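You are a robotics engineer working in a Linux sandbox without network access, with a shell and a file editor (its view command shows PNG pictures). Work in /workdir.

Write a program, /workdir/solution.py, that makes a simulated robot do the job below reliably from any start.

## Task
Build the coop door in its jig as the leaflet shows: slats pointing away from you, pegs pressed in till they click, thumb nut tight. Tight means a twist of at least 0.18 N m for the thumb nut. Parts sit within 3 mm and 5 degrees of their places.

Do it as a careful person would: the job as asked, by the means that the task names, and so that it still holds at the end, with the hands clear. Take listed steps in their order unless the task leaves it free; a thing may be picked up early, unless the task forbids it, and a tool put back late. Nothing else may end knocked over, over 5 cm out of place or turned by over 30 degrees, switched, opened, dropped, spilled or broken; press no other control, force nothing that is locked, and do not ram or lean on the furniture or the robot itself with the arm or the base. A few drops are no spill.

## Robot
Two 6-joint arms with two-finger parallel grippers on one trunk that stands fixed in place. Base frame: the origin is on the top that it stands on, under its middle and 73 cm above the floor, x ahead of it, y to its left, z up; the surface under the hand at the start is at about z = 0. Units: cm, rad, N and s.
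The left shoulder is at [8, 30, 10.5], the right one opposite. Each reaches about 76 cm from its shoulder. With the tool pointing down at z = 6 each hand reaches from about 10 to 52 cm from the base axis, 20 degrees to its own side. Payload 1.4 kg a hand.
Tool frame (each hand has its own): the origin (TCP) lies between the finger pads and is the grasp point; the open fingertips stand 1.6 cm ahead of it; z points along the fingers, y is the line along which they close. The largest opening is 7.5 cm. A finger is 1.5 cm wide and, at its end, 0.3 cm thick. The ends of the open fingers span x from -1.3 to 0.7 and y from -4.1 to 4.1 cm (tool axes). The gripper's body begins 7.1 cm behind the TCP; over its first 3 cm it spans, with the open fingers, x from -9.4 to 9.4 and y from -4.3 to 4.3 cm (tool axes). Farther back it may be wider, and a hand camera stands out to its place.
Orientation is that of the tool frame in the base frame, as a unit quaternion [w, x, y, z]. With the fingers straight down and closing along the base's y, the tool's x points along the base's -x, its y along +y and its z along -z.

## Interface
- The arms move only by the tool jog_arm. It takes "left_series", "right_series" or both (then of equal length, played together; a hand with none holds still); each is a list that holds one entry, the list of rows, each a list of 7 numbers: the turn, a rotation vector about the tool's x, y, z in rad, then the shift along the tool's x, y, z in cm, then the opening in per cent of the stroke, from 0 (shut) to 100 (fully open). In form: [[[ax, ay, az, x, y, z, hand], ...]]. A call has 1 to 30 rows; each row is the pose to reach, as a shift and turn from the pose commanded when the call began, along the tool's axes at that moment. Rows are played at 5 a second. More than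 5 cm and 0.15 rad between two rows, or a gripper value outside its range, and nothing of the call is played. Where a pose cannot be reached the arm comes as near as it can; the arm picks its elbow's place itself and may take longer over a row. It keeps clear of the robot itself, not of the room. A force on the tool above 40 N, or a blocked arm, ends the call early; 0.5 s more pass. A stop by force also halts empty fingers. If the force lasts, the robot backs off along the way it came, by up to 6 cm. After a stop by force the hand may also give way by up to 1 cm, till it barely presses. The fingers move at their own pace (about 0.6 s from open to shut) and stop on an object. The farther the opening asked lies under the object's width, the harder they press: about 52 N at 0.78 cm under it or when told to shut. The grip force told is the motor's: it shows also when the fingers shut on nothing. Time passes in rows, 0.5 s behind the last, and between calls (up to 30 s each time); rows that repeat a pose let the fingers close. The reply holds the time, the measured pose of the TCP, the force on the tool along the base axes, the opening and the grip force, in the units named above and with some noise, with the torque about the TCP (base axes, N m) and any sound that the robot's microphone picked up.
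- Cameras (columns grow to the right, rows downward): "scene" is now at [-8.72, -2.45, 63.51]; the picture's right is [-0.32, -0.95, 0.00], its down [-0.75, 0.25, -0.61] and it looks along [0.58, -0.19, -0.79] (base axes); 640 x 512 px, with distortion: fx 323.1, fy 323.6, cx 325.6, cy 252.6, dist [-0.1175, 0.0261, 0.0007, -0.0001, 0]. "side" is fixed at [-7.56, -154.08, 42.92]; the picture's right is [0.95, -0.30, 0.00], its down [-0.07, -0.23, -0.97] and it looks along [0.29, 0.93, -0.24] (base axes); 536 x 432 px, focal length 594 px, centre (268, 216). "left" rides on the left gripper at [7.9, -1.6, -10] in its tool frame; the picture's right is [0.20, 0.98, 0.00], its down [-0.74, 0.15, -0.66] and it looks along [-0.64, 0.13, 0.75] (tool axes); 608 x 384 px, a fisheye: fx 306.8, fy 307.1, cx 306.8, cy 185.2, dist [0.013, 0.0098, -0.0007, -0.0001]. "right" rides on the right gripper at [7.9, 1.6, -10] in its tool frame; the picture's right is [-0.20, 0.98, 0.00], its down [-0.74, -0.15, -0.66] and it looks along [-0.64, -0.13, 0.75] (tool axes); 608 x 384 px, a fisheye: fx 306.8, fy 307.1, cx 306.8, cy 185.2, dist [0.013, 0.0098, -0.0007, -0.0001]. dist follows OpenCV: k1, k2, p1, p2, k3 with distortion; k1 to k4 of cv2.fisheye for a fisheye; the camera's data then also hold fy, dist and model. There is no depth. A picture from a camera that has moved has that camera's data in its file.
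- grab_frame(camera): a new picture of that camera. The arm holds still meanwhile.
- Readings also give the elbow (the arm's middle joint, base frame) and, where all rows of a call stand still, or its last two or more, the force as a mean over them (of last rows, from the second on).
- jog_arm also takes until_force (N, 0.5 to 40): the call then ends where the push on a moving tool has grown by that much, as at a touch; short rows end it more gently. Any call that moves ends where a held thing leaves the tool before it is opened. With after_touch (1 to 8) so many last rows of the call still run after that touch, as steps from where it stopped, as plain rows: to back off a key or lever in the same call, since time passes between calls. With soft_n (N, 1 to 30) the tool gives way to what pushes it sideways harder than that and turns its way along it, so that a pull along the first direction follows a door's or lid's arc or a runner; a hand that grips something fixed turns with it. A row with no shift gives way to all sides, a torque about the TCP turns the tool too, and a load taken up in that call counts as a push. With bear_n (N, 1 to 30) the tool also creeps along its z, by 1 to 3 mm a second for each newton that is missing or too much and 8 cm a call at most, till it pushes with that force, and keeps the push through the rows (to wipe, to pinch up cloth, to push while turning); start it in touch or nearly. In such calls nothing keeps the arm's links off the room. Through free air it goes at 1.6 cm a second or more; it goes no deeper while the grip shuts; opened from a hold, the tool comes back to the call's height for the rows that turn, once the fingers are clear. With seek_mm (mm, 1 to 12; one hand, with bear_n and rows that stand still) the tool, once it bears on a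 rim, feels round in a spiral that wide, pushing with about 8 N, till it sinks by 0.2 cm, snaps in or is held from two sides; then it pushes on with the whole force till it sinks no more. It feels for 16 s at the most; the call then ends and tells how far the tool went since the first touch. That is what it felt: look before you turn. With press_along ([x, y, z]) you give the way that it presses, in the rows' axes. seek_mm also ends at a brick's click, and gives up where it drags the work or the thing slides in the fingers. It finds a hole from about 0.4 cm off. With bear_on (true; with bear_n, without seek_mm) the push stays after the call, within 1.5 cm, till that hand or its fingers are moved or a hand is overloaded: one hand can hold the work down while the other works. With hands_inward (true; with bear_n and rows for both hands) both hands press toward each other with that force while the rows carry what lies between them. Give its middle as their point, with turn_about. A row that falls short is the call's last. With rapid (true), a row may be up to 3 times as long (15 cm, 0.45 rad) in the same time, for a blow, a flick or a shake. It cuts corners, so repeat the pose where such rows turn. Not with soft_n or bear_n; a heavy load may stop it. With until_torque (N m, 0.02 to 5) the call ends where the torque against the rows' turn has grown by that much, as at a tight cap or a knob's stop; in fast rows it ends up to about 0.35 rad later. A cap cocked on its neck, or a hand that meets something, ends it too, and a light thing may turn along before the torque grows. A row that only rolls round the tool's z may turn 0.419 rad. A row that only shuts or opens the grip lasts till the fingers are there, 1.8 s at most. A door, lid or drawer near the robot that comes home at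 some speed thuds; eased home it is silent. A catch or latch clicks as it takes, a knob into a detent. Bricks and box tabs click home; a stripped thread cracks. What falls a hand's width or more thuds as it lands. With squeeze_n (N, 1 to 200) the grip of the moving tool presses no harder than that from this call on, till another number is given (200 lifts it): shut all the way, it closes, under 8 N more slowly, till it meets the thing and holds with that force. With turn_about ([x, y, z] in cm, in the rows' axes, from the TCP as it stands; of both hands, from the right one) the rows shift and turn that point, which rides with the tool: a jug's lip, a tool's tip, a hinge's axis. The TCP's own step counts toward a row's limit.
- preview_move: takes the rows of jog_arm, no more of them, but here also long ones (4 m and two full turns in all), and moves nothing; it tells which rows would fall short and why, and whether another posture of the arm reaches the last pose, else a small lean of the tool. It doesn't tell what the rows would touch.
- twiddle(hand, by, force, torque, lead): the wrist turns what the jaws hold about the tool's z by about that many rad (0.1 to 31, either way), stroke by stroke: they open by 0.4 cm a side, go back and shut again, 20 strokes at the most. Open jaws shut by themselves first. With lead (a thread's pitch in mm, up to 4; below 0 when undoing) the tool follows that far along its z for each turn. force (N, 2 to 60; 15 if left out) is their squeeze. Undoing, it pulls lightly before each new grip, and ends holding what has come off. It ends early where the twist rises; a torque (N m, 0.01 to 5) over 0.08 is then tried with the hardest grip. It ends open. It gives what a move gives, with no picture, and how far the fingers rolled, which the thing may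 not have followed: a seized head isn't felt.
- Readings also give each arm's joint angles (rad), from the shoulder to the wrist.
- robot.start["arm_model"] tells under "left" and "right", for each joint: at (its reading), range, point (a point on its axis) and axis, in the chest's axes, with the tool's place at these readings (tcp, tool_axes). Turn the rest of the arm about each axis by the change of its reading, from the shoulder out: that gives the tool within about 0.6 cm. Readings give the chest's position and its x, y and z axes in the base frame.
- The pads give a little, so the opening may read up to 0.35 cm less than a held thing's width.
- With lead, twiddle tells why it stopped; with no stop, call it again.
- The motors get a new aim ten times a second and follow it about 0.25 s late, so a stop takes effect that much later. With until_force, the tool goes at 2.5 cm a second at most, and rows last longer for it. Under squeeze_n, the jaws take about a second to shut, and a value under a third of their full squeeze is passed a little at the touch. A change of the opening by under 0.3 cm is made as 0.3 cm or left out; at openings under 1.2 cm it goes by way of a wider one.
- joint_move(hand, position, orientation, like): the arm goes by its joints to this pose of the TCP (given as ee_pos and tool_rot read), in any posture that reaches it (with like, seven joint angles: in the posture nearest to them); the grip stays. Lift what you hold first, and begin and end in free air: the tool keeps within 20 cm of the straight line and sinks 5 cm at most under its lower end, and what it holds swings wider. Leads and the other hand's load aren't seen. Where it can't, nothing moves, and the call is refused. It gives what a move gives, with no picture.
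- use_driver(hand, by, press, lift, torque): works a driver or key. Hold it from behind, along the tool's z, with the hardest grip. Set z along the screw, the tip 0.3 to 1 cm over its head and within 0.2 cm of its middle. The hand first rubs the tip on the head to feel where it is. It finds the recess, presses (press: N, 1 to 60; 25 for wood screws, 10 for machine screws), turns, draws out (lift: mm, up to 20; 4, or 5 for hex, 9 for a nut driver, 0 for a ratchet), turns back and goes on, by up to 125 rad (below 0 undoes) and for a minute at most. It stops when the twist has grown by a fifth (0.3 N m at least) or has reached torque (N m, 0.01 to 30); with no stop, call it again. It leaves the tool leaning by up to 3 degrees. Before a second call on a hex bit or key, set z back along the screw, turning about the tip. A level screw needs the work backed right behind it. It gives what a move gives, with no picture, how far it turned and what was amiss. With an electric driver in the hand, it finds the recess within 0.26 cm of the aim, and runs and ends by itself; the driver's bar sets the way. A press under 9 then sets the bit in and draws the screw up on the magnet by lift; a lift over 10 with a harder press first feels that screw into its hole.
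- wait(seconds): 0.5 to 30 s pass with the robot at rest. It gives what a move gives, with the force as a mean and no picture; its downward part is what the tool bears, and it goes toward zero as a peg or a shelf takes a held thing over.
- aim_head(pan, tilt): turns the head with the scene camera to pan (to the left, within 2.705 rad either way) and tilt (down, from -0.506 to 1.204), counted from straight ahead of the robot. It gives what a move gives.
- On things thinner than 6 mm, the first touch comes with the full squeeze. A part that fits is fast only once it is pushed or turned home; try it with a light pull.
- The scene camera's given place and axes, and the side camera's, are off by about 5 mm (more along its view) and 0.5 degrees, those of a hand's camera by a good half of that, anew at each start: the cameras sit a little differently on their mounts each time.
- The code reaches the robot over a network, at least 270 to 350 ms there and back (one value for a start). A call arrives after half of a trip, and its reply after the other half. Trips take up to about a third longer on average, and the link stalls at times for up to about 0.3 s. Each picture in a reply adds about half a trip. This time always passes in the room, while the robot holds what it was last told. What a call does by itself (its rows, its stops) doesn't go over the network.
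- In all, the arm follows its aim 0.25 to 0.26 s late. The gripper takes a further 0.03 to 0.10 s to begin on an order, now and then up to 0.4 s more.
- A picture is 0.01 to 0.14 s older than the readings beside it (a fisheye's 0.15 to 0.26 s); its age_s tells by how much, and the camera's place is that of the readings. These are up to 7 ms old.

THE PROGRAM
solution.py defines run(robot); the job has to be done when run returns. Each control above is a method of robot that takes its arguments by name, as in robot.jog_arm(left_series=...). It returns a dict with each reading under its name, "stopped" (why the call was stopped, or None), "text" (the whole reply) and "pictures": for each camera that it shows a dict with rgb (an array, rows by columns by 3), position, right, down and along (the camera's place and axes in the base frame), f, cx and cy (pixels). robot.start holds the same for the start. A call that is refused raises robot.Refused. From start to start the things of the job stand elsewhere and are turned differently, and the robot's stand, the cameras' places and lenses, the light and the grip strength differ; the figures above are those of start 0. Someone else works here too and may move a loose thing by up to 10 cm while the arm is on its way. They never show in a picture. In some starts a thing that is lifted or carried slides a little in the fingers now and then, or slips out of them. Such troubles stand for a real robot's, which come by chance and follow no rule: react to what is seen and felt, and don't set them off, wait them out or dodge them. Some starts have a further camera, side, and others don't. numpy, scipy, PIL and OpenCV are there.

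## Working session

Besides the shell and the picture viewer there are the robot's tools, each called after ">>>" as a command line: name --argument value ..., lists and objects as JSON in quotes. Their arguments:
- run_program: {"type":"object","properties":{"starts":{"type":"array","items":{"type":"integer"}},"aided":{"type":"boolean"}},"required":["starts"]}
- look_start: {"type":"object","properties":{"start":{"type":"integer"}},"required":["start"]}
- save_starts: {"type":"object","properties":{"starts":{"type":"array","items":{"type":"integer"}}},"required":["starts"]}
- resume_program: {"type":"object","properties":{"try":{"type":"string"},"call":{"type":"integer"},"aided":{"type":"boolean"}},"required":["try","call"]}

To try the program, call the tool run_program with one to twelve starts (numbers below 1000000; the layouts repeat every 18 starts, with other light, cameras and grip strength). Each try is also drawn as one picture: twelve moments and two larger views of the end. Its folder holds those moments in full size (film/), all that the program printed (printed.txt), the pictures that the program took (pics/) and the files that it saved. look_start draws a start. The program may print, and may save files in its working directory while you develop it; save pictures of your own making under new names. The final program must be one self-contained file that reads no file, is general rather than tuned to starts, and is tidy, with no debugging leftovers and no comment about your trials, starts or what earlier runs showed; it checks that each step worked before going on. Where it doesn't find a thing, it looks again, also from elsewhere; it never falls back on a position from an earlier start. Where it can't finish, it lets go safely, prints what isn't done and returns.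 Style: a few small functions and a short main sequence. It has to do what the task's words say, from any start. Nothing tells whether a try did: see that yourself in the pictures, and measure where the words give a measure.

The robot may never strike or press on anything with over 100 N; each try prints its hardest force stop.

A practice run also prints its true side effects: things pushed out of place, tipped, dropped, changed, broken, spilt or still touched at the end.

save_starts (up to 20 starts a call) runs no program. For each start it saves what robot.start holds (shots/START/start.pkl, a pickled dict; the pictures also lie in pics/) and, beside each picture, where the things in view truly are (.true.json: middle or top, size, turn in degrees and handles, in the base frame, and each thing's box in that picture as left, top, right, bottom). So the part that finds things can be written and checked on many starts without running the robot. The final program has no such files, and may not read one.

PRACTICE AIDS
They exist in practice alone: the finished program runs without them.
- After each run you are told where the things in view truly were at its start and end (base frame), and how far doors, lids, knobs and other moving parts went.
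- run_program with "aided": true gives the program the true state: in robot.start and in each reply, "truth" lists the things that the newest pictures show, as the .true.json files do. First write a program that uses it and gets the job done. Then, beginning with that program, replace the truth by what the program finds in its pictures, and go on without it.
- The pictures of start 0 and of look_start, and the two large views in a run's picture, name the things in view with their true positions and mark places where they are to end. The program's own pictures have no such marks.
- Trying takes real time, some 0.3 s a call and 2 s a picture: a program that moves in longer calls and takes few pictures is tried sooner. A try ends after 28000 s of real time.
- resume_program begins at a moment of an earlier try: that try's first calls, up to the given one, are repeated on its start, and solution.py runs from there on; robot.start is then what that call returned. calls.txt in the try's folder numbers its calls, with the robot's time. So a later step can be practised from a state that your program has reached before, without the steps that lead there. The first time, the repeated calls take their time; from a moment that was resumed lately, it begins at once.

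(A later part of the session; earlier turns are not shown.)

```bash
cd /workdir && sed -n 1290,1570p solution.py
```

```text
        else:
            free_hand(bench)
    raise Lost


# ---------------------------------------------------------------- the steps

TIGHT = 0.32      # N m on the nut, with a margin over the 0.18 asked
TAPS = sorted(zip(*combos(range(-3, 4), range(-3, 4))), key=lambda tap: np.hypot(tap[0] - 0.1, 1.2 * tap[1]))


def glide(held, goals, pace=0.5, rock=0.6):
    """Takes a held thing through poses, whatever it touches, and rocks it there. Returns how far above the last it stays."""
    arm = held.arm
    rows = arm.rows(arm.solve(held.tool_for(np.array(goals)), arm.q)[0], pace)
    ahead = rows + FRICTION * np.tanh(np.diff([arm.q] + rows, axis=0) / 0.0005)
    arm.play(list(ahead) + (arm.shake(rows[-1], rock) if rock else rows[-1:]))
    if abs(arm.read("gripper_width") - held.width) > 0.5:
        raise Lost
    return (held.where() - goals[-1])[2, 3]


def best_seat(bench, seats, height=0.0):
    """Of some poses that are all right for the held thing, the handiest, as judged at a height above them."""
    held = bench.held
    tools = held.tool_for(up(height) @ seats)
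    score = rate(held.arm, tools, held.width + 1, bench.solids()) - np.abs(held.arm.solve(tools)[0][:, 5]) / 50
    return seats[score.argmax()]


def aside(held, goal, ahead, left=0.0, above=0.0):
    """The goal, shifted away from the hand's camera, to its left and upward."""
    yaw = heading(held.tool_for(goal)) + 180
    return flat(0, 0, 0, yaw) @ flat(ahead, left, above) @ flat(0, 0, 0, -yaw) @ goal


def enter(held, mouth, step, dip, tries):
    """Lowers a part into its hole or onto its stud, tapping round the place till it dips. Returns the pose at the mouth."""
    for ahead, left in TAPS[:tries]:
        goal = aside(held, mouth, step * ahead, step * left)
        held.arm.settle(held.tool_for(up(0.4) @ goal))
        if glide(held, [up(-dip) @ goal], 0.3, 0.5) < 0.47 * dip:
            return goal
        glide(held, [up(0.5) @ goal], rock=0)
    raise Lost


def misplaced(kind, M, seat):
    turned = abs(wrap(heading(M) - heading(seat), kind.period))
    return turned > 3 or np.abs(carry(M, kind.points) - carry(seat, kind.points)).max() > 0.45


def leave(bench, seat, *astray):
    """Lets the held part go and looks at it. If it isn't at its seat, as at one of the poses 'astray', takes it up again."""
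    held = bench.held
    let_go(bench, 0.9)
    M = bench.inspect(held.kind, [seat, *astray])
    if not misplaced(held.kind, M, seat):
        bench.fixed += [(seat, piece) for piece in held.kind.pieces]
    elif take(bench, held.arm, held.kind, M, inv(held.pose), held.width + 1.1):
        raise Lost
    else:
        raise Trouble(f"the {held.kind.name} lies askew")


def fit_brace(bench):
    """Pushes the brace's far end into its corner, then swings the other against the frame's long side and lowers it there."""
    held = fetch(bench, BRACE)
    seat = best_seat(bench, bench.frame @ flat(0, 0, BRACE_SEAT, np.array([-58.0, 122.0])), 3)
    way = -np.sign(held.pose[0, 0])
    tip = flat(way * BRACE.length / 2, 0)

    def slanted(ahead, height, pitch, yaw=0.0, roll=0.0):
        shift = flat(way * ahead, way * max(ahead, 0) / 4, height, yaw)
        return seat @ tip @ shift @ about(1, way * pitch) @ about(0, way * roll) @ inv(tip)

    bring(bench, slanted(-1, 2.5, 7, -2), False)
    held.arm.settle(held.tool_for(slanted(-1, 0.7, 6, -2)))
    glide(held, [slanted(1.2, 0.7, 6, -2)], 0.3)
    glide(held, [slanted(1.2, 1.0, -0.8, yaw, 4) for yaw in (-2.5, 3)], 0.2)
    glide(held, [slanted(1.2, 1.0, -0.8, 2.2)], 0.2)
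    if glide(held, [slanted(1.0, -0.1, -0.5, 1.5), slanted(0.3, -0.2, 0)], 0.3) > 0.45:
        raise Lost
    leave(bench, seat, slanted(0, 0, 3.3))


def fit_slat(bench, groove):
    """Draws a slat back against the stop and lowers it into its groove."""
    held, seat = fetch(bench, SLAT, np.sum(GROOVES >= groove)), bench.frame @ flat(0, groove, FRAME_TOP)
    bring(bench, seat @ flat(0.6, 3, 2.5))
    measure_hold(bench, [1.0, 0.1, 0.15, 0, 0.05, 0.01])
    held.arm.move(held.tool_for(seat @ flat(0.6, 0, 2)))
    held.arm.settle(held.tool_for(seat @ flat(0.6, 0, 0.6)))
    glide(held, [seat @ flat(-0.7, 0, 0.5)])
    glide(held, [seat @ flat(-0.7, y, -0.15) for y in (0, 0.6, -0.6, 0)], 0.3)
    glide(held, [seat @ flat(-0.4, 0, -0.05)])
    leave(bench, seat)


def sink(held, mouth):
    """Pushes a peg on through its slat into the frame, steering against the wrist's give and stirring where it catches."""
    upright, steer = mouth @ PEG_LYING, np.zeros(6)
    for depth, radius in ((1.5, 0), (1.9, 0), (2.2, 0), (2.4, 0), (2.2, 0.4), (2.4, 0.6), (2.6, 0)):
        way = np.c_[np.r_[circle(radius, 6 if radius else 0), [(0, 0)]], np.full(7 if radius else 1, -depth)]
        glide(held, upright @ pose(way + steer[3:], steer[:3]) @ inv(PEG_LYING), 0.3, 0.5)
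        off = twist(inv(upright) @ held.where() @ PEG_LYING)
        if not -1.6 < off[5] < -0.88:
            break
        steer -= off * [0.8, 0.8, 0, 0.8, 0.8, 0]
    glide(held, [up(off[5] + 0.1) @ mouth], 0.3, 0.5)
    if off[5] > -1.45:      # not in the frame's hole: let go, it could topple
        raise Lost


def stand_peg(bench, mouth):
    """Brings a peg to its hole and sets its tip into the slat. Returns the peg's pose at the hole's mouth."""
    held = fetch(bench, PEG)
    goal = best_seat(bench, flat(*mouth, np.arange(0, 360, 10.0)) @ inv(PEG_LYING), -1.75)
    bring(bench, aside(held, goal, 2.7, 0, 0.9))
    place = find_hole(measure_hold(bench, [0.02, 0.02, 0.5, 0, 0, 0]), flat(*mouth))
    if place is None:
        raise Lost
    return enter(held, aside(held, pose(place - mouth) @ goal, 0.11), 0.22, 0.85, 2)


def press(bench, place):
    """Presses a standing peg with the shut fingers' ends till it clicks. Returns how far above its home they got."""
    arm, steer = bench.right, np.zeros(2)
    yaw, tilt = combos(np.arange(0, 360, 30), [0, 5, 10, 15])
    tools = tool(*place, DOOR_TOP + 1.2, yaw, tilt) @ pose([-0.2, 0, -1.6])
    home = tools[(rate(arm, tools, 0, bench.solids()) - norm((tools - arm.aim())[:, :3, :3], axis=(1, 2)) / 20 - tilt / 30).argmax()]
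    arm.opening = 0
    bench.travel(arm, up(3) @ home)
    arm.settle(up(1.8) @ home)
    for depth in np.arange(-0.8, 2.5, 0.35):
        clicked = "snap" in arm.sounds
        moved = arm.move(flat(*steer, -depth) @ home, 0.3)
        off, force = (arm.where() - home)[:3, 3], arm.read("wrist_force")[2]
        steer = np.clip(steer - 0.6 * off[:2], -0.9, 0.9)
        if clicked or not moved or force > 32 or norm(off[:2]) > 0.6 or off[2] < -0.7:
            break
    arm.move(up(HOVER) @ home, 1.2)
    return off[2]


def fit_peg(bench, hole):
    """Stands a peg in its hole and presses it home. One that doesn't click is taken by its head and set in anew."""
    arm, mouth = bench.right, carry(bench.frame, [[*hole[:2], DOOR_TOP]])[0]
    if bench.standing is None:
        goal, arm.sounds = stand_peg(bench, mouth), ""
    else:
        goal, stands, grip = bench.standing
        if take(bench, arm, PEG, stands, grip, PEG.width + 1.2):
            bench.standing = None
    if bench.held:
        sink(bench.held, goal)
        bench.standing = goal, bench.held.where(), inv(bench.held.pose)
        let_go(bench, 0.9)
    height = press(bench, (goal @ PEG_LYING)[:2, 3])
    if "snap" not in arm.sounds:
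        if height < -0.7:
            bench.standing = None
            bench.things.append(Thing(PEG, flat(*mouth)))
        raise Lost
    bench.standing = None
    bench.fixed.append((flat(*mouth[:2], DOOR_TOP - 2.6), UPRIGHT_PEG[0]))


def fit_button(bench):
    """Slips the turn button down the stud, along the slats."""
    held = fetch(bench, BUTTON)
    seat = best_seat(bench, bench.frame @ flat(*STUD, BOSS_TOP, np.array([0.0, 180.0])), 3)
    mouth = up(STUD_TOP - BOSS_TOP) @ seat
    bring(bench, up(0.9) @ mouth)
    measure_hold(bench, [1, 0.02, 0.02, 0, 0.03, 0.01])
    goal = enter(held, mouth, 0.14, 0.65, 31)
    for depth in (1.7, STUD_TOP - BOSS_TOP + 0.1):
        if glide(held, [up(-depth) @ goal], 0.3) > 0.5:
            raise Lost
    bench.stud = held.where()[:2, 3]
    leave(bench, seat)


def roll(arm, place, begin, end, **options):
    """Turns the upright tool about its own axis, from one yaw to another."""
    rows = arm.rows(arm.solve(tool(*place, np.linspace(begin, end, int(abs(end - begin) / 6.5) + 2)[1:]))[0], 1)
    return arm.play(rows + rows[-1:], **options)


def regrip(arm, place, yaw):
    """Lets the nut go and takes it by other flats, as far back as the wrist allows. Returns the new yaw."""
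    back = yaw + 45 * ((100 - yaw) // 45)
    arm.grip(NUT.width + 1)
    roll(arm, place, yaw, back)
    arm.settle(tool(*place, back))
    if abs(arm.grip(0) - NUT.width) > 0.6:
        raise Trouble("the thumb nut isn't on its stud")
    return back


def screw_down(arm, place):
    """Turns the nut stroke by stroke till it seats, then little by little till it is tight."""
    yaw, drag = regrip(arm, place, -90.0), [0.08]
    for _ in range(30):
        if roll(arm, place, yaw, -90, until_torque=0.12):
            drag.append(arm.read("ft_torque")[2])
            yaw = regrip(arm, place, -90.0)
            continue
        yaw, twists = wrap(heading(arm.where()) + 180), [0, 0]
        yaw = regrip(arm, place, yaw) if yaw < -40 else yaw
        for yaw in yaw - np.arange(2, 48, 2.5):
            q = arm.solve(tool(*place, yaw), arm.q)[0]
            arm.play([q] + arm.shake(q, 0.5))
            twists.append(arm.read("ft_torque")[2] - np.median(drag))
            if np.mean(twists[-2:]) > TIGHT:
                return
        yaw = regrip(arm, place, yaw)
    raise Trouble("the thumb nut doesn't get tight")


def fit_nut(bench):
    """Starts the thumb nut on the stud and screws it down."""
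    held, seat = fetch(bench, NUT), bench.frame @ flat(*STUD, BOSS_TOP)
    mouth = flat(*bench.stud, STUD_TOP, heading(tool(0, 0, 0) @ held.pose))
    bring(bench, up(0.9) @ mouth)
    measure_hold(bench, [1, 0.02, 0.02, 0, 0, 0])
    goal = enter(held, mouth, 0.14, 0.65, 31)
    glide(held, [up(-1.0) @ goal], 0.3, 0.5)
    try:
        roll(held.arm, np.r_[goal[:2, 3], held.tool_for(up(-0.9) @ goal)[2, 3]], 0, -90, until_torque=0.12)
        screw_down(held.arm, np.r_[goal[:2, 3], BOSS_TOP + BUTTON.height + 2.3])
    finally:
        let_go(bench, 1.3)
    bench.fixed.append((up(BUTTON.height) @ seat, NUT.points))
    if misplaced(BUTTON, bench.inspect(BUTTON, [seat]), seat):
        raise Trouble("the turn button has turned with the nut")


# ---------------------------------------------------------------- the job

def persist(bench, step, *args):
    """Does a step, anew where it miscarries."""
    for _ in range(6):
        try:
            free_hand(bench)
            return step(bench, *args)
        except Lost:
            continue
    raise Trouble("it keeps going wrong")


STEPS = ([("survey", Bench.survey), ("brace", fit_brace)]
         + [(f"slat {number}", fit_slat, groove) for number, groove in enumerate(GROOVES, 1)]
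         + [(f"peg {number}", fit_peg, hole) for number, hole in enumerate(HOLES, 1)]
         + [("turn button", fit_button), ("thumb nut", fit_nut)])


def stand_clear(bench):
    """Lays down what is still held and draws both arms back."""
    for action in (free_hand, lambda _: bench.park(bench.right), lambda _: bench.park(bench.left)):
        try:
            action(bench)
        except (Lost, Trouble, bench.robot.Refused):
            print("An arm couldn't be drawn back all the way.")


def run(robot):
    bench, steps = Bench(robot), list(STEPS)
    try:
        while steps:
            persist(bench, *steps[0][1:])
            steps.pop(0)
    except Exception as reason:
        print(f"Not done: {', '.join(step[0] for step in steps)} ({reason}).")
    stand_clear(bench)
```

>>> run_program --starts '[318,319,320,321,322,323,324,325,326,327,328,329]'

```text
start 318: the program ran to its end; ended at 2394 s after 680 calls; force stops 0; side effects: none; picture: runs/043_start318/film.png
truly, at the start (base frame, cm): pointed brace middle [35.1, -44.6, 0.8], turned 178.0 degrees; pointed slat middle [36.6, 5.5, 0.6], turned -90.0 degrees; pointed slat middle [39.2, 13.0, 0.6], turned -94.0 degrees; pointed slat middle [38.7, 21.7, 0.6], turned -91.0 degrees; pointed slat middle [27.2, 30.4, 0.6], turned -82.0 degrees; turn button middle [44.4, -68.1, 0.6], turned -149.0 degrees; wooden peg middle [37.4, -39.0, 0.7], turned -1.0 degrees; wooden peg middle [34.2, -67.1, 0.7], turned -119.0 degrees; wooden peg middle [12.5, -47.1, 0.7], turned 35.0 degrees; wooden peg middle [14.8, -62.8, 0.7], turned 68.0 degrees; wooden peg middle [3.8, -43.6, 0.7], turned 150.0 degrees; wooden peg middle [37.7, -54.2, 0.7], turned -101.0 degrees; wooden peg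 middle [14.4, -68.5, 0.7], turned -21.0 degrees; wooden peg middle [55.1, -55.8, 0.7], turned 118.0 degrees; thumb nut middle [52.5, -66.7, 0.8], turned 130.0 degrees; peg block middle [28.0, -57.5, 1.1], turned -90.0 degrees
truly, at the end (base frame, cm): pointed brace middle [37.1, -19.1, 2.5], turned 122.0 degrees; pointed slat middle [37.1, -28.4, 4.0], turned -90.0 degrees; pointed slat middle [37.1, -22.2, 4.0], turned -90.0 degrees; pointed slat middle [37.1, -15.9, 4.0], turned -90.0 degrees; pointed slat middle [37.1, -9.8, 4.0], turned -90.0 degrees; turn button middle [37.0, -33.0, 5.4], turned -90.0 degrees; wooden peg middle [27.5, -9.8, 4.0], turned 64.0 degrees; wooden peg middle [46.5, -22.2, 4.0], turned -97.0 degrees; wooden peg middle [46.5, -9.8, 4.0], turned 115.0 degrees; wooden peg middle [27.5, -16.0, 4.0], turned 174.0 degrees; wooden peg middle [27.5, -22.2, 4.0], turned 140.0 degrees; wooden peg middle [46.5, -28.4, 4.0], turned -115.0 degrees; wooden peg middle [46.5, -16.0, 4.0], turned -78.0 degrees; wooden peg middle [27.5, -28.4, 4.0], turned -87.0 degrees; thumb nut middle [37.0, -33.1, 6.8], turned 45.0 degrees; peg block middle [28.0, -57.5, 1.1], turned -90.0 degrees

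start 319: the program ran to its end; ended at 2360 s after 676 calls; force stops 0; side effects: none; picture: runs/043_start319/film.png
truly, at the start (base frame, cm): pointed brace middle [46.3, -44.0, 0.8], turned -2.0 degrees; pointed slat middle [36.8, 4.1, 0.6], turned -92.0 degrees; pointed slat middle [44.6, 14.2, 0.6], turned -86.0 degrees; pointed slat middle [26.5, 22.1, 0.6], turned -93.0 degrees; pointed slat middle [35.0, 32.7, 0.6], turned -77.0 degrees; turn button middle [61.5, -51.0, 0.6], turned -95.0 degrees; wooden peg middle [26.0, -74.9, 0.7], turned 25.0 degrees; wooden peg middle [46.2, -70.3, 0.7], turned 121.0 degrees; wooden peg middle [41.7, -50.5, 0.7], turned -24.0 degrees; wooden peg middle [54.2, -53.3, 0.7], turned -61.0 degrees; wooden peg middle [10.1, -50.5, 0.7], turned -8.0 degrees; wooden peg middle [12.2, -40.6, 0.7], turned 1.0 degrees; wooden peg middle [37.6, -57.9, 0.7], turned 142.0 degrees; wooden peg middle [24.7, -43.5, 0.7], turned -121.0 degrees; thumb nut middle [43.2, -55.4, 0.8], turned 32.0 degrees; peg block middle [28.0, -57.5, 1.1], turned -90.0 degrees
truly, at the end (base frame, cm): pointed brace middle [37.1, -19.1, 2.5], turned -58.0 degrees; pointed slat middle [37.1, -28.3, 4.0], turned -90.0 degrees; pointed slat middle [37.2, -22.2, 4.0], turned -90.0 degrees; pointed slat middle [37.1, -16.0, 4.0], turned -90.0 degrees; pointed slat middle [37.2, -9.8, 4.0], turned -90.0 degrees; turn button middle [37.0, -33.1, 5.4], turned -90.0 degrees; wooden peg middle [27.6, -9.8, 4.0], turned 125.0 degrees; wooden peg middle [27.6, -16.0, 4.0], turned 115.0 degrees; wooden peg middle [46.6, -28.4, 4.0], turned -99.0 degrees; wooden peg middle [46.6, -22.2, 4.0], turned -125.0 degrees; wooden peg middle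 [46.6, -16.0, 4.0], turned 115.0 degrees; wooden peg middle [27.6, -28.4, 4.0], turned -116.0 degrees; wooden peg middle [27.6, -22.2, 4.0], turned 124.0 degrees; wooden peg middle [46.6, -9.8, 4.0], turned 86.0 degrees; thumb nut middle [37.1, -33.1, 6.8], turned -46.0 degrees; peg block middle [28.0, -57.5, 1.1], turned -90.0 degrees

start 320: the program ran to its end; ended at 2417 s after 689 calls; force stops 0; side effects: none; picture: runs/043_start320/film.png
truly, at the start (base frame, cm): pointed brace middle [41.0, -42.8, 0.8], turned 0.0 degrees; pointed slat middle [37.7, 5.3, 0.6], turned -94.0 degrees; pointed slat middle [34.9, 13.7, 0.6], turned -89.0 degrees; pointed slat middle [27.4, 22.7, 0.6], turned -80.0 degrees; pointed slat middle [38.0, 34.0, 0.6], turned -90.0 degrees; turn button middle [22.5, -44.5, 0.6], turned -166.0 degrees; wooden peg middle [53.3, -66.7, 0.7], turned -30.0 degrees; wooden peg middle [47.5, -71.4, 0.7], turned 63.0 degrees; wooden peg middle [43.7, -48.1, 0.7], turned 98.0 degrees; wooden peg middle [27.4, -63.8, 0.7], turned -92.0 degrees; wooden peg middle [39.2, -59.0, 0.6], turned -95.0 degrees; wooden peg middle [15.8, -52.4, 0.7], turned 130.0 degrees; wooden peg middle [55.0, -50.9, 0.7], turned -30.0 degrees; wooden peg middle [29.5, -49.0, 0.7], turned -39.0 degrees; thumb nut middle [51.5, -58.3, 0.8], turned 149.0 degrees; peg block middle [32.6, -61.9, 1.1], turned -95.0 degrees
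truly, at the end (base frame, cm): pointed brace middle [37.1, -19.1, 2.5], turned -58.0 degrees; pointed slat middle [37.1, -28.4, 4.0], turned -90.0 degrees; pointed slat middle [37.1, -22.2, 4.0], turned -90.0 degrees; pointed slat middle [37.1, -15.9, 4.0], turned -90.0 degrees; pointed slat middle [37.2, -9.8, 4.0], turned -90.0 degrees; turn button middle [37.0, -33.1, 5.4], turned -90.0 degrees; wooden peg middle [46.6, -22.2, 4.0], turned 109.0 degrees; wooden peg middle [27.6, -16.0, 4.0], turned 130.0 degrees; wooden peg middle [46.6, -16.0, 4.0], turned -78.0 degrees; wooden peg middle [27.6, -9.8, 4.0], turned -24.0 degrees; wooden peg middle [27.6, -22.2, 4.0], turned 158.0 degrees; wooden peg middle [27.6, -28.4, 4.0], turned -105.0 degrees; wooden peg middle [46.6, -28.4, 4.0], turned -97.0 degrees; wooden peg middle [46.6, -9.8, 4.0], turned 112.0 degrees; thumb nut middle [37.1, -33.1, 6.8], turned 73.0 degrees; peg block middle [31.6, -61.8, 1.1], turned -95.0 degrees

start 321: the program ran to its end; ended at 2398 s after 678 calls; force stops 0; side effects: none; picture: runs/043_start321/film.png
truly, at the start (base frame, cm): pointed brace middle [23.4, -44.6, 0.8], turned 176.0 degrees; pointed slat middle [23.6, 6.9, 0.6], turned 89.0 degrees; pointed slat middle [39.7, 13.7, 0.6], turned -90.0 degrees; pointed slat middle [42.6, 25.3, 0.6], turned -73.0 degrees; pointed slat middle [31.8, 36.9, 0.6], turned 88.0 degrees; turn button middle [42.4, -52.2, 0.6], turned 134.0 degrees; wooden peg middle [20.7, -72.4, 0.7], turned -61.0 degrees; wooden peg middle [18.0, -63.2, 0.7], turned -137.0 degrees; wooden peg middle [38.0, -39.0, 0.7], turned 15.0 degrees; wooden peg middle [18.2, -51.1, 0.7], turned 160.0 degrees; wooden peg middle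 [43.4, -45.7, 0.7], turned -139.0 degrees; wooden peg middle [41.8, -72.1, 0.7], turned 131.0 degrees; wooden peg middle [44.3, -66.0, 0.7], turned -15.0 degrees; wooden peg middle [37.7, -61.4, 0.7], turned 158.0 degrees; thumb nut middle [56.4, -52.5, 0.8], turned -8.0 degrees; peg block middle [28.0, -57.5, 1.1], turned -90.0 degrees
truly, at the end (base frame, cm): pointed brace middle [37.1, -19.1, 2.5], turned 122.0 degrees; pointed slat middle [37.2, -28.4, 4.0], turned -90.0 degrees; pointed slat middle [37.1, -22.2, 4.0], turned -90.0 degrees; pointed slat middle [37.1, -16.0, 4.0], turned -90.0 degrees; pointed slat middle [37.1, -9.8, 4.0], turned -90.0 degrees; turn button middle [37.1, -33.1, 5.4], turned 90.0 degrees; wooden peg middle [46.6, -16.0, 4.0], turned 122.0 degrees; wooden peg middle [46.6, -22.2, 4.0], turned 112.0 degrees; wooden peg middle [27.6, -9.8, 4.0], turned 122.0 degrees; wooden peg middle [27.6, -28.4, 4.0], turned -45.0 degrees; wooden peg middle [46.6, -9.8, 4.0], turned 165.0 degrees; wooden peg middle [27.6, -16.0, 4.0], turned 144.0 degrees; wooden peg middle [46.6, -28.4, 4.0], turned -100.0 degrees; wooden peg middle [27.6, -22.2, 4.0], turned -143.0 degrees; thumb nut middle [37.1, -33.1, 6.8], turned -55.0 degrees; peg block middle [28.0, -57.5, 1.1], turned -90.0 degrees

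start 322: the program ran to its end; ended at 2417 s after 692 calls; force stops 0; side effects: none; picture: runs/043_start322/film.png
truly, at the start (base frame, cm): pointed brace middle [44.6, -43.1, 0.8], turned -1.0 degrees; pointed slat middle [33.5, 5.8, 0.6], turned -93.0 degrees; pointed slat middle [39.2, 12.9, 0.6], turned -90.0 degrees; pointed slat middle [32.6, 21.7, 0.6], turned 96.0 degrees; pointed slat middle [36.2, 33.7, 0.6], turned 80.0 degrees; turn button middle [40.4, -53.3, 0.6], turned -37.0 degrees; wooden peg middle [19.5, -64.2, 0.7], turned -11.0 degrees; wooden peg middle [30.4, -69.2, 0.7], turned 174.0 degrees; wooden peg middle [56.4, -57.7, 0.7], turned -38.0 degrees; wooden peg middle [25.7, -42.3, 0.7], turned 167.0 degrees; wooden peg middle [26.7, -38.7, 0.6], turned -115.0 degrees; wooden peg middle [14.3, -23.8, 0.7], turned -5.0 degrees; wooden peg middle [47.8, -71.2, 0.7], turned -115.0 degrees; wooden peg middle [49.0, -50.1, 0.7], turned -107.0 degrees; thumb nut middle [39.0, -62.2, 0.8], turned -154.0 degrees; peg block middle [28.0, -57.5, 1.1], turned -90.0 degrees
truly, at the end (base frame, cm): pointed brace middle [37.1, -19.1, 2.5], turned -58.0 degrees; pointed slat middle [37.1, -28.4, 4.0], turned -90.0 degrees; pointed slat middle [37.1, -22.2, 4.0], turned -90.0 degrees; pointed slat middle [37.1, -16.0, 4.0], turned -90.0 degrees; pointed slat middle [37.1, -9.7, 4.0], turned -90.0 degrees; turn button middle [37.0, -33.0, 5.4], turned -90.0 degrees; wooden peg middle [46.6, -16.0, 4.0], turned -85.0 degrees; wooden peg middle [27.5, -22.2, 4.0], turned 97.0 degrees; wooden peg middle [46.5, -22.2, 4.0], turned -111.0 degrees; wooden peg middle [27.5, -28.4, 4.0], turned -120.0 degrees; wooden peg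 middle [27.6, -9.8, 4.0], turned -86.0 degrees; wooden peg middle [46.6, -9.8, 4.0], turned -106.0 degrees; wooden peg middle [27.6, -16.0, 4.0], turned 145.0 degrees; wooden peg middle [46.5, -28.4, 4.0], turned -116.0 degrees; thumb nut middle [37.0, -33.1, 6.8], turned 128.0 degrees; peg block middle [28.0, -57.5, 1.1], turned -90.0 degrees

start 323: the program ran to its end; ended at 2422 s after 667 calls; force stops 0; side effects: none; picture: runs/043_start323/film.png
truly, at the start (base frame, cm): pointed brace middle [54.7, -51.4, 0.8], turned -48.0 degrees; pointed slat middle [34.2, 5.0, 0.6], turned -87.0 degrees; pointed slat middle [23.9, 13.0, 0.6], turned 89.0 degrees; pointed slat middle [56.9, 17.6, 0.6], turned 94.0 degrees; pointed slat middle [37.7, 31.4, 0.6], turned -115.0 degrees; turn button middle [54.9, -69.7, 0.6], turned 136.0 degrees; wooden peg middle [16.5, -23.7, 0.7], turned -95.0 degrees; wooden peg middle [39.3, -52.6, 0.7], turned 164.0 degrees; wooden peg middle [15.8, -58.1, 0.7], turned 114.0 degrees; wooden peg middle [24.2, -44.0, 0.7], turned 6.0 degrees; wooden peg middle [40.3, -64.0, 0.7], turned -103.0 degrees; wooden peg middle [39.1, -71.7, 0.7], turned -135.0 degrees; wooden peg middle [12.2, -71.7, 0.7], turned -116.0 degrees; wooden peg middle [17.9, -69.4, 0.7], turned -12.0 degrees; thumb nut middle [15.3, -40.4, 0.8], turned 44.0 degrees; peg block middle [28.0, -57.5, 1.1], turned -90.0 degrees
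truly, at the end (base frame, cm): pointed brace middle [37.1, -19.1, 2.5], turned -58.0 degrees; pointed slat middle [37.1, -28.4, 4.0], turned -90.0 degrees; pointed slat middle [37.2, -22.2, 4.0], turned -90.0 degrees; pointed slat middle [37.1, -16.0, 4.0], turned -90.0 degrees; pointed slat middle [37.1, -9.8, 4.0], turned -90.0 degrees; turn button middle [37.0, -33.1, 5.4], turned 90.0 degrees; wooden peg middle [27.5, -28.4, 4.0], turned -86.0 degrees; wooden peg middle [27.5, -22.2, 4.0], turned 155.0 degrees; wooden peg middle [27.5, -16.0, 4.0], turned 87.0 degrees; wooden peg middle [46.5, -28.4, 4.0], turned -101.0 degrees; wooden peg middle [46.5, -22.2, 4.0], turned 113.0 degrees; wooden peg middle [27.5, -9.8, 4.0], turned 126.0 degrees; wooden peg middle [46.5, -9.8, 4.0], turned -80.0 degrees; wooden peg middle [46.5, -16.0, 4.0], turned -92.0 degrees; thumb nut middle [37.0, -33.1, 6.8], turned 131.0 degrees; peg block middle [28.0, -57.5, 1.1], turned -90.0 degrees

start 324: the program ran to its end; ended at 2361 s after 671 calls; force stops 0; side effects: none; picture: runs/043_start324/film.png
truly, at the start (base frame, cm): pointed brace middle [37.0, -43.5, 0.8], turned 0.0 degrees; pointed slat middle [37.5, 4.8, 0.6], turned -86.0 degrees; pointed slat middle [34.4, 14.0, 0.6], turned -94.0 degrees; pointed slat middle [29.9, 23.9, 0.6], turned -86.0 degrees; pointed slat middle [42.9, 32.5, 0.6], turned -86.0 degrees; turn button middle [47.3, -49.6, 0.6], turned -75.0 degrees; wooden peg middle [39.4, -61.5, 0.7], turned 19.0 degrees; wooden peg middle [39.3, -52.5, 0.7], turned -15.0 degrees; wooden peg middle [16.3, -46.4, 0.7], turned 130.0 degrees; wooden peg middle [42.8, -72.2, 0.7], turned 4.0 degrees; wooden peg middle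 [30.2, -69.8, 0.7], turned -55.0 degrees; wooden peg middle [28.1, -38.7, 0.7], turned -8.0 degrees; wooden peg middle [22.0, -70.3, 0.7], turned 36.0 degrees; wooden peg middle [7.8, -49.1, 0.7], turned -22.0 degrees; thumb nut middle [46.9, -63.0, 0.8], turned 51.0 degrees; peg block middle [28.0, -57.5, 1.1], turned -90.0 degrees
truly, at the end (base frame, cm): pointed brace middle [37.0, -19.1, 2.5], turned -58.0 degrees; pointed slat middle [37.1, -28.3, 4.0], turned -90.0 degrees; pointed slat middle [37.1, -22.2, 4.0], turned -90.0 degrees; pointed slat middle [37.1, -15.9, 4.0], turned -90.0 degrees; pointed slat middle [37.1, -9.8, 4.0], turned -90.0 degrees; turn button middle [37.0, -33.1, 5.4], turned -90.0 degrees; wooden peg middle [27.5, -28.3, 4.0], turned -136.0 degrees; wooden peg middle [46.5, -28.4, 4.0], turned -99.0 degrees; wooden peg middle [46.5, -9.8, 4.0], turned 104.0 degrees; wooden peg middle [46.5, -16.0, 4.0], turned -90.0 degrees; wooden peg middle [27.5, -22.1, 4.0], turned 95.0 degrees; wooden peg middle [27.5, -9.7, 4.0], turned 141.0 degrees; wooden peg middle [27.5, -15.9, 4.0], turned 144.0 degrees; wooden peg middle [46.5, -22.2, 4.0], turned -105.0 degrees; thumb nut middle [37.0, -33.1, 6.8], turned -30.0 degrees; peg block middle [28.0, -57.5, 1.1], turned -90.0 degrees

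start 325: the program ran to its end; ended at 2563 s after 706 calls; force stops 0; side effects: none; picture: runs/043_start325/film.png
truly, at the start (base frame, cm): pointed brace middle [27.9, -41.5, 0.8], turned -179.0 degrees; pointed slat middle [43.9, 5.3, 0.6], turned -88.0 degrees; pointed slat middle [26.3, 13.2, 0.6], turned -87.0 degrees; pointed slat middle [42.5, 22.1, 0.6], turned -87.0 degrees; pointed slat middle [36.2, 34.2, 0.6], turned 86.0 degrees; turn button middle [18.7, -54.9, 0.6], turned 176.0 degrees; wooden peg middle [51.8, -61.3, 0.7], turned -30.0 degrees; wooden peg middle [56.3, -46.1, 0.7], turned 159.0 degrees; wooden peg middle [60.0, -61.2, 0.7], turned 172.0 degrees; wooden peg middle [37.0, -49.4, 0.7], turned 34.0 degrees; wooden peg middle [52.9, -51.6, 0.7], turned -119.0 degrees; wooden peg middle [41.0, -63.5, 0.7], turned -111.0 degrees; wooden peg middle [34.9, -69.1, 0.7], turned -170.0 degrees; wooden peg middle [39.3, -72.9, 0.7], turned 14.0 degrees; thumb nut middle [7.4, -54.7, 0.8], turned 67.0 degrees; peg block middle [28.0, -57.5, 1.1], turned -90.0 degrees
truly, at the end (base frame, cm): pointed brace middle [37.0, -19.1, 2.5], turned 122.0 degrees; pointed slat middle [37.1, -28.4, 4.0], turned -90.0 degrees; pointed slat middle [37.1, -22.1, 4.0], turned -90.0 degrees; pointed slat middle [37.1, -16.0, 4.0], turned -90.0 degrees; pointed slat middle [37.1, -9.8, 4.0], turned -90.0 degrees; turn button middle [37.0, -33.1, 5.4], turned -90.0 degrees; wooden peg middle [46.5, -22.2, 4.0], turned -114.0 degrees; wooden peg middle [46.5, -9.8, 4.0], turned 26.0 degrees; wooden peg middle [27.5, -22.2, 4.0], turned 125.0 degrees; wooden peg middle [46.5, -16.0, 4.0], turned -86.0 degrees; wooden peg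 middle [27.5, -28.4, 4.0], turned -76.0 degrees; wooden peg middle [46.5, -28.4, 4.0], turned -104.0 degrees; wooden peg middle [27.5, -16.0, 4.0], turned 116.0 degrees; wooden peg middle [27.5, -9.8, 4.0], turned 114.0 degrees; thumb nut middle [37.0, -33.1, 6.8], turned 41.0 degrees; peg block middle [28.0, -57.5, 1.1], turned -90.0 degrees

start 326: the program ran to its end; ended at 2459 s after 703 calls; force stops 0; side effects: none; picture: runs/043_start326/film.png
truly, at the start (base frame, cm): pointed brace middle [46.3, -43.5, 0.8], turned 2.0 degrees; pointed slat middle [33.0, 6.4, 0.6], turned -88.0 degrees; pointed slat middle [29.4, 16.6, 0.6], turned -82.0 degrees; pointed slat middle [38.0, 37.8, 0.6], turned 91.0 degrees; pointed slat middle [34.9, 26.9, 0.6], turned -86.0 degrees; turn button middle [23.3, -73.0, 0.6], turned -154.0 degrees; wooden peg middle [54.8, -54.5, 0.7], turned -14.0 degrees; wooden peg middle [19.0, -35.6, 0.7], turned -105.0 degrees; wooden peg middle [13.7, -63.6, 0.7], turned 152.0 degrees; wooden peg middle [19.5, -64.3, 0.7], turned 101.0 degrees; wooden peg middle [47.3, -66.8, 0.7], turned -73.0 degrees; wooden peg middle [18.5, -26.0, 0.7], turned -134.0 degrees; wooden peg middle [6.6, -46.6, 0.7], turned 166.0 degrees; wooden peg middle [36.3, -49.5, 0.7], turned 138.0 degrees; thumb nut middle [36.4, -69.2, 0.8], turned -76.0 degrees; door frame middle [37.0, -19.0, 4.3], turned -90.0 degrees
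truly, at the end (base frame, cm): pointed brace middle [37.1, -19.1, 2.5], turned -58.0 degrees; pointed slat middle [37.2, -28.3, 4.0], turned -90.0 degrees; pointed slat middle [37.2, -22.2, 4.0], turned -90.0 degrees; pointed slat middle [37.2, -9.7, 4.0], turned -90.0 degrees; pointed slat middle [37.1, -15.9, 4.0], turned -90.0 degrees; turn button middle [37.1, -33.1, 5.4], turned -89.0 degrees; wooden peg middle [46.6, -28.4, 4.0], turned -108.0 degrees; wooden peg middle [27.6, -9.8, 4.0], turned -145.0 degrees; wooden peg middle [27.6, -22.2, 4.0], turned 157.0 degrees; wooden peg middle [27.6, -28.4, 4.0], turned -146.0 degrees; wooden peg middle [46.6, -22.2, 4.0], turned 122.0 degrees; wooden peg middle [27.6, -16.0, 4.0], turned 115.0 degrees; wooden peg middle [46.6, -9.8, 4.0], turned -136.0 degrees; wooden peg middle [46.6, -16.0, 4.0], turned -107.0 degrees; thumb nut middle [37.1, -33.1, 6.8], turned 166.0 degrees; peg block middle [28.0, -57.5, 1.1], turned -90.0 degrees

start 327: the program ran to its end; ended at 2832 s after 773 calls; force stops 0; side effects: none; picture: runs/043_start327/film.png
truly, at the start (base frame, cm): pointed brace middle [29.2, -42.4, 0.8], turned 4.0 degrees; pointed slat middle [34.1, 5.3, 0.6], turned -90.0 degrees; pointed slat middle [37.7, 14.2, 0.6], turned -88.0 degrees; pointed slat middle [24.3, 22.2, 0.6], turned -88.0 degrees; pointed slat middle [45.1, 33.8, 0.6], turned -77.0 degrees; turn button middle [39.3, -51.5, 0.6], turned 121.0 degrees; wooden peg middle [41.0, -63.7, 0.7], turned 147.0 degrees; wooden peg middle [8.2, -44.9, 0.7], turned -120.0 degrees; wooden peg middle [9.5, -55.1, 0.7], turned 94.0 degrees; wooden peg middle [56.1, -47.1, 0.7], turned -162.0 degrees; wooden peg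 middle [19.5, -29.4, 0.7], turned 83.0 degrees; wooden peg middle [18.6, -35.1, 0.7], turned -116.0 degrees; wooden peg middle [48.0, -64.2, 0.7], turned -129.0 degrees; wooden peg middle [26.3, -71.6, 0.7], turned 161.0 degrees; thumb nut middle [46.5, -58.8, 0.8], turned 107.0 degrees; peg block middle [28.0, -57.5, 1.1], turned -90.0 degrees
truly, at the end (base frame, cm): pointed brace middle [37.0, -19.1, 2.5], turned -58.0 degrees; pointed slat middle [37.1, -28.3, 4.0], turned -90.0 degrees; pointed slat middle [37.1, -22.1, 4.0], turned -90.0 degrees; pointed slat middle [37.1, -15.9, 4.0], turned -90.0 degrees; pointed slat middle [37.1, -9.7, 4.0], turned -90.0 degrees; turn button middle [36.9, -33.0, 5.4], turned 90.0 degrees; wooden peg middle [46.5, -16.0, 4.0], turned 138.0 degrees; wooden peg middle [46.5, -22.2, 4.0], turned 105.0 degrees; wooden peg middle [46.5, -9.8, 4.0], turned 86.0 degrees; wooden peg middle [46.5, -28.4, 4.0], turned -115.0 degrees; wooden peg middle [27.5, -9.7, 4.0], turned -85.0 degrees; wooden peg middle [27.5, -15.9, 4.0], turned 147.0 degrees; wooden peg middle [27.5, -28.3, 4.0], turned -85.0 degrees; wooden peg middle [27.5, -22.1, 4.0], turned -173.0 degrees; thumb nut middle [36.9, -33.0, 6.8], turned -9.0 degrees; peg block middle [28.0, -57.5, 1.1], turned -90.0 degrees

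start 328: the program ran to its end; ended at 2564 s after 734 calls; force stops 0; side effects: none; picture: runs/043_start328/film.png
truly, at the start (base frame, cm): pointed brace middle [37.0, -43.5, 0.8], turned 0.0 degrees; pointed slat middle [36.0, 4.3, 0.6], turned 86.0 degrees; pointed slat middle [43.2, 12.7, 0.6], turned -89.0 degrees; pointed slat middle [39.4, 21.9, 0.6], turned -94.0 degrees; pointed slat middle [41.7, 34.7, 0.6], turned -68.0 degrees; turn button middle [48.2, -57.4, 0.6], turned 133.0 degrees; wooden peg middle [40.6, -59.3, 0.7], turned -46.0 degrees; wooden peg middle [61.8, -46.4, 0.7], turned 128.0 degrees; wooden peg middle [41.9, -48.0, 0.7], turned 23.0 degrees; wooden peg middle [35.4, -49.5, 0.7], turned -167.0 degrees; wooden peg middle [33.4, -40.5, 0.7], turned 176.0 degrees; wooden peg middle [8.7, -44.1, 0.7], turned -154.0 degrees; wooden peg middle [18.4, -44.2, 0.7], turned -44.0 degrees; wooden peg middle [15.9, -58.4, 0.7], turned -144.0 degrees; thumb nut middle [33.6, -73.1, 0.8], turned -134.0 degrees; peg block middle [28.0, -57.5, 1.1], turned -90.0 degrees
truly, at the end (base frame, cm): pointed brace middle [37.0, -19.1, 2.5], turned -58.0 degrees; pointed slat middle [37.1, -28.4, 4.0], turned -90.0 degrees; pointed slat middle [37.1, -22.2, 4.0], turned -90.0 degrees; pointed slat middle [37.1, -16.0, 4.0], turned -90.0 degrees; pointed slat middle [37.1, -9.7, 4.0], turned -90.0 degrees; turn button middle [37.0, -33.0, 5.4], turned 90.0 degrees; wooden peg middle [46.5, -22.2, 4.0], turned -118.0 degrees; wooden peg middle [27.5, -22.2, 4.0], turned 125.0 degrees; wooden peg middle [46.5, -16.0, 4.0], turned 110.0 degrees; wooden peg middle [46.5, -9.8, 4.0], turned -108.0 degrees; wooden peg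 middle [46.5, -28.4, 4.0], turned 64.0 degrees; wooden peg middle [27.5, -16.0, 4.0], turned 146.0 degrees; wooden peg middle [27.5, -28.4, 4.0], turned -122.0 degrees; wooden peg middle [27.5, -9.8, 4.0], turned 94.0 degrees; thumb nut middle [37.0, -33.1, 6.8], turned 147.0 degrees; peg block middle [28.0, -57.5, 1.1], turned -90.0 degrees

start 329: the program ran to its end; ended at 2444 s after 681 calls; force stops 0; side effects: none; picture: runs/043_start329/film.png
truly, at the start (base frame, cm): pointed brace middle [30.3, -42.2, 0.8], turned 2.0 degrees; pointed slat middle [37.2, 4.8, 0.6], turned -81.0 degrees; pointed slat middle [37.6, 14.3, 0.6], turned -92.0 degrees; pointed slat middle [27.4, 23.8, 0.6], turned -94.0 degrees; pointed slat middle [39.6, 35.8, 0.6], turned 97.0 degrees; turn button middle [39.9, -54.7, 0.6], turned 134.0 degrees; wooden peg middle [57.3, -39.5, 0.7], turned 64.0 degrees; wooden peg middle [7.2, -44.3, 0.7], turned -104.0 degrees; wooden peg middle [10.6, -52.9, 0.7], turned 89.0 degrees; wooden peg middle [47.7, -56.2, 0.7], turned -142.0 degrees; wooden peg middle [18.5, -51.0, 0.7], turned -131.0 degrees; wooden peg middle [12.8, -59.1, 0.7], turned -82.0 degrees; wooden peg middle [29.6, -70.1, 0.7], turned 109.0 degrees; wooden peg middle [16.0, -65.0, 0.7], turned -96.0 degrees; thumb nut middle [36.7, -69.9, 0.8], turned -64.0 degrees; door frame middle [37.0, -19.0, 4.3], turned -90.0 degrees
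truly, at the end (base frame, cm): pointed brace middle [37.1, -19.1, 2.5], turned -58.0 degrees; pointed slat middle [37.1, -28.4, 4.0], turned -90.0 degrees; pointed slat middle [37.1, -22.1, 4.0], turned -90.0 degrees; pointed slat middle [37.1, -16.0, 4.0], turned -90.0 degrees; pointed slat middle [37.2, -9.8, 4.0], turned -90.0 degrees; turn button middle [37.0, -33.1, 5.4], turned 90.0 degrees; wooden peg middle [46.6, -28.4, 4.0], turned -113.0 degrees; wooden peg middle [27.6, -28.4, 4.0], turned -146.0 degrees; wooden peg middle [27.6, -22.2, 4.0], turned 156.0 degrees; wooden peg middle [46.6, -9.8, 4.0], turned 115.0 degrees; wooden peg middle [46.6, -22.2, 4.0], turned -110.0 degrees; wooden peg middle [27.6, -16.0, 4.0], turned 25.0 degrees; wooden peg middle [27.6, -9.8, 4.0], turned 80.0 degrees; wooden peg middle [46.6, -16.0, 4.0], turned 117.0 degrees; thumb nut middle [37.1, -33.1, 6.8], turned 104.0 degrees; peg block middle [28.0, -57.5, 1.1], turned -90.0 degrees
```

```bash
cd /workdir/runs && for d in 043_start3*; do echo "$d: printed='$(cat $d/printed.txt | head -3)'"; done; ls 043_start320 043_start320/film; head -c 1500 043_start320/calls.txt; echo; tail -25 043_start320/calls.txt | cut -c1-260
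```

```text
043_start318: printed=''
043_start319: printed=''
043_start320: printed=''
043_start321: printed=''
043_start322: printed=''
043_start323: printed=''
043_start324: printed=''
043_start325: printed=''
043_start326: printed=''
043_start327: printed=''
043_start328: printed=''
043_start329: printed=''
043_start320:
calls.txt
film
film.png
pics
printed.txt
solution.py

043_start320/film:
00_0s.png
01_48s.png
02_107s.png
03_190s.png
04_334s.png
05_525s.png
06_867s.png
07_1068s.png
08_1315s.png
09_1624s.png
10_2003s.png
11_2417s.png
1 4.0 s jog_arm
2 7.2 s jog_arm
3 8.6 s aim_head
4 8.9 s grab_frame
5 16.6 s jog_arm
6 16.9 s grab_frame
7 22.3 s jog_arm
8 22.6 s grab_frame
9 28.5 s jog_arm
10 28.8 s grab_frame
11 34.4 s jog_arm
12 34.8 s grab_frame
13 40.2 s jog_arm
14 40.6 s grab_frame
15 47.6 s jog_arm
16 47.9 s grab_frame
17 53.1 s jog_arm
18 53.4 s grab_frame
19 60.4 s jog_arm
20 62.9 s jog_arm
21 63.1 s grab_frame
22 69.4 s jog_arm
23 69.8 s grab_frame
24 76.0 s jog_arm
25 76.3 s grab_frame
26 84.2 s jog_arm
27 91.1 s jog_arm
28 94.3 s jog_arm
29 94.7 s grab_frame
30 100.1 s jog_arm
31 100.4 s grab_frame
32 106.9 s jog_arm
33 107.2 s grab_frame
34 114.3 s jog_arm
35 116.2 s jog_arm
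36 116.5 s grab_frame
37 123.5 s jog_arm
38 126.8 s jog_arm
39 127.1 s grab_frame
40 134.1 s jog_arm
41 138.3 s jog_arm
42 138.7 s grab_frame
43 145.7 s jog_arm
44 147.9 s jog_arm
45 148.2 s grab_frame
46 154.4 s jog_arm
47 154.7 s grab_frame
48 160.7 s jog_arm
49 161.1 s grab_frame
50 167.1 s jog_arm
51 167.5 s grab_frame
52 174.5 s jog_arm
53 177.0 s jog_arm
54 177.3 s grab_frame
55 184.3 s jog_arm
56 184.6 s grab_frame
57 189.9 s jog_arm
58 190.2 s grab_frame
59 197.3 s jog_arm
60 197.6 s grab_frame
61 204.3 s jog_arm
62 204.6 s grab_frame
63 211.6 s jog_arm
64 211.9 s grab_frame
65 217.6 s jog_arm
66 217.9 s grab_frame
67 224.8 s jog_arm
68 225.1 s grab_frame
69 232.1 s jog_arm
70 233.4 s jog_arm
71 233.7 s grab_frame
72 240.7 s jog_arm
73 241.1 s grab_frame
74 246.8 s jog_arm
75 247.1 s grab_frame
76 254.1 s jog_arm
7
665 2317.8 s jog_arm
666 2319.8 s jog_arm
667 2326.4 s jog_arm
668 2328.5 s jog_arm
669 2335.1 s jog_arm
670 2339.8 s jog_arm
671 2344.6 s jog_arm
672 2346.6 s jog_arm
673 2351.3 s jog_arm
674 2356.0 s jog_arm
675 2360.6 s jog_arm
676 2365.2 s jog_arm
677 2369.9 s jog_arm
678 2374.6 s jog_arm
679 2379.2 s jog_arm
680 2383.8 s jog_arm
681 2388.5 s jog_arm
682 2393.1 s jog_arm
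683 2397.8 s jog_arm
684 2402.4 s jog_arm
685 2404.6 s jog_arm
686 2406.4 s jog_arm
687 2411.6 s jog_arm
688 2411.9 s grab_frame
689 2416.8 s jog_arm
```

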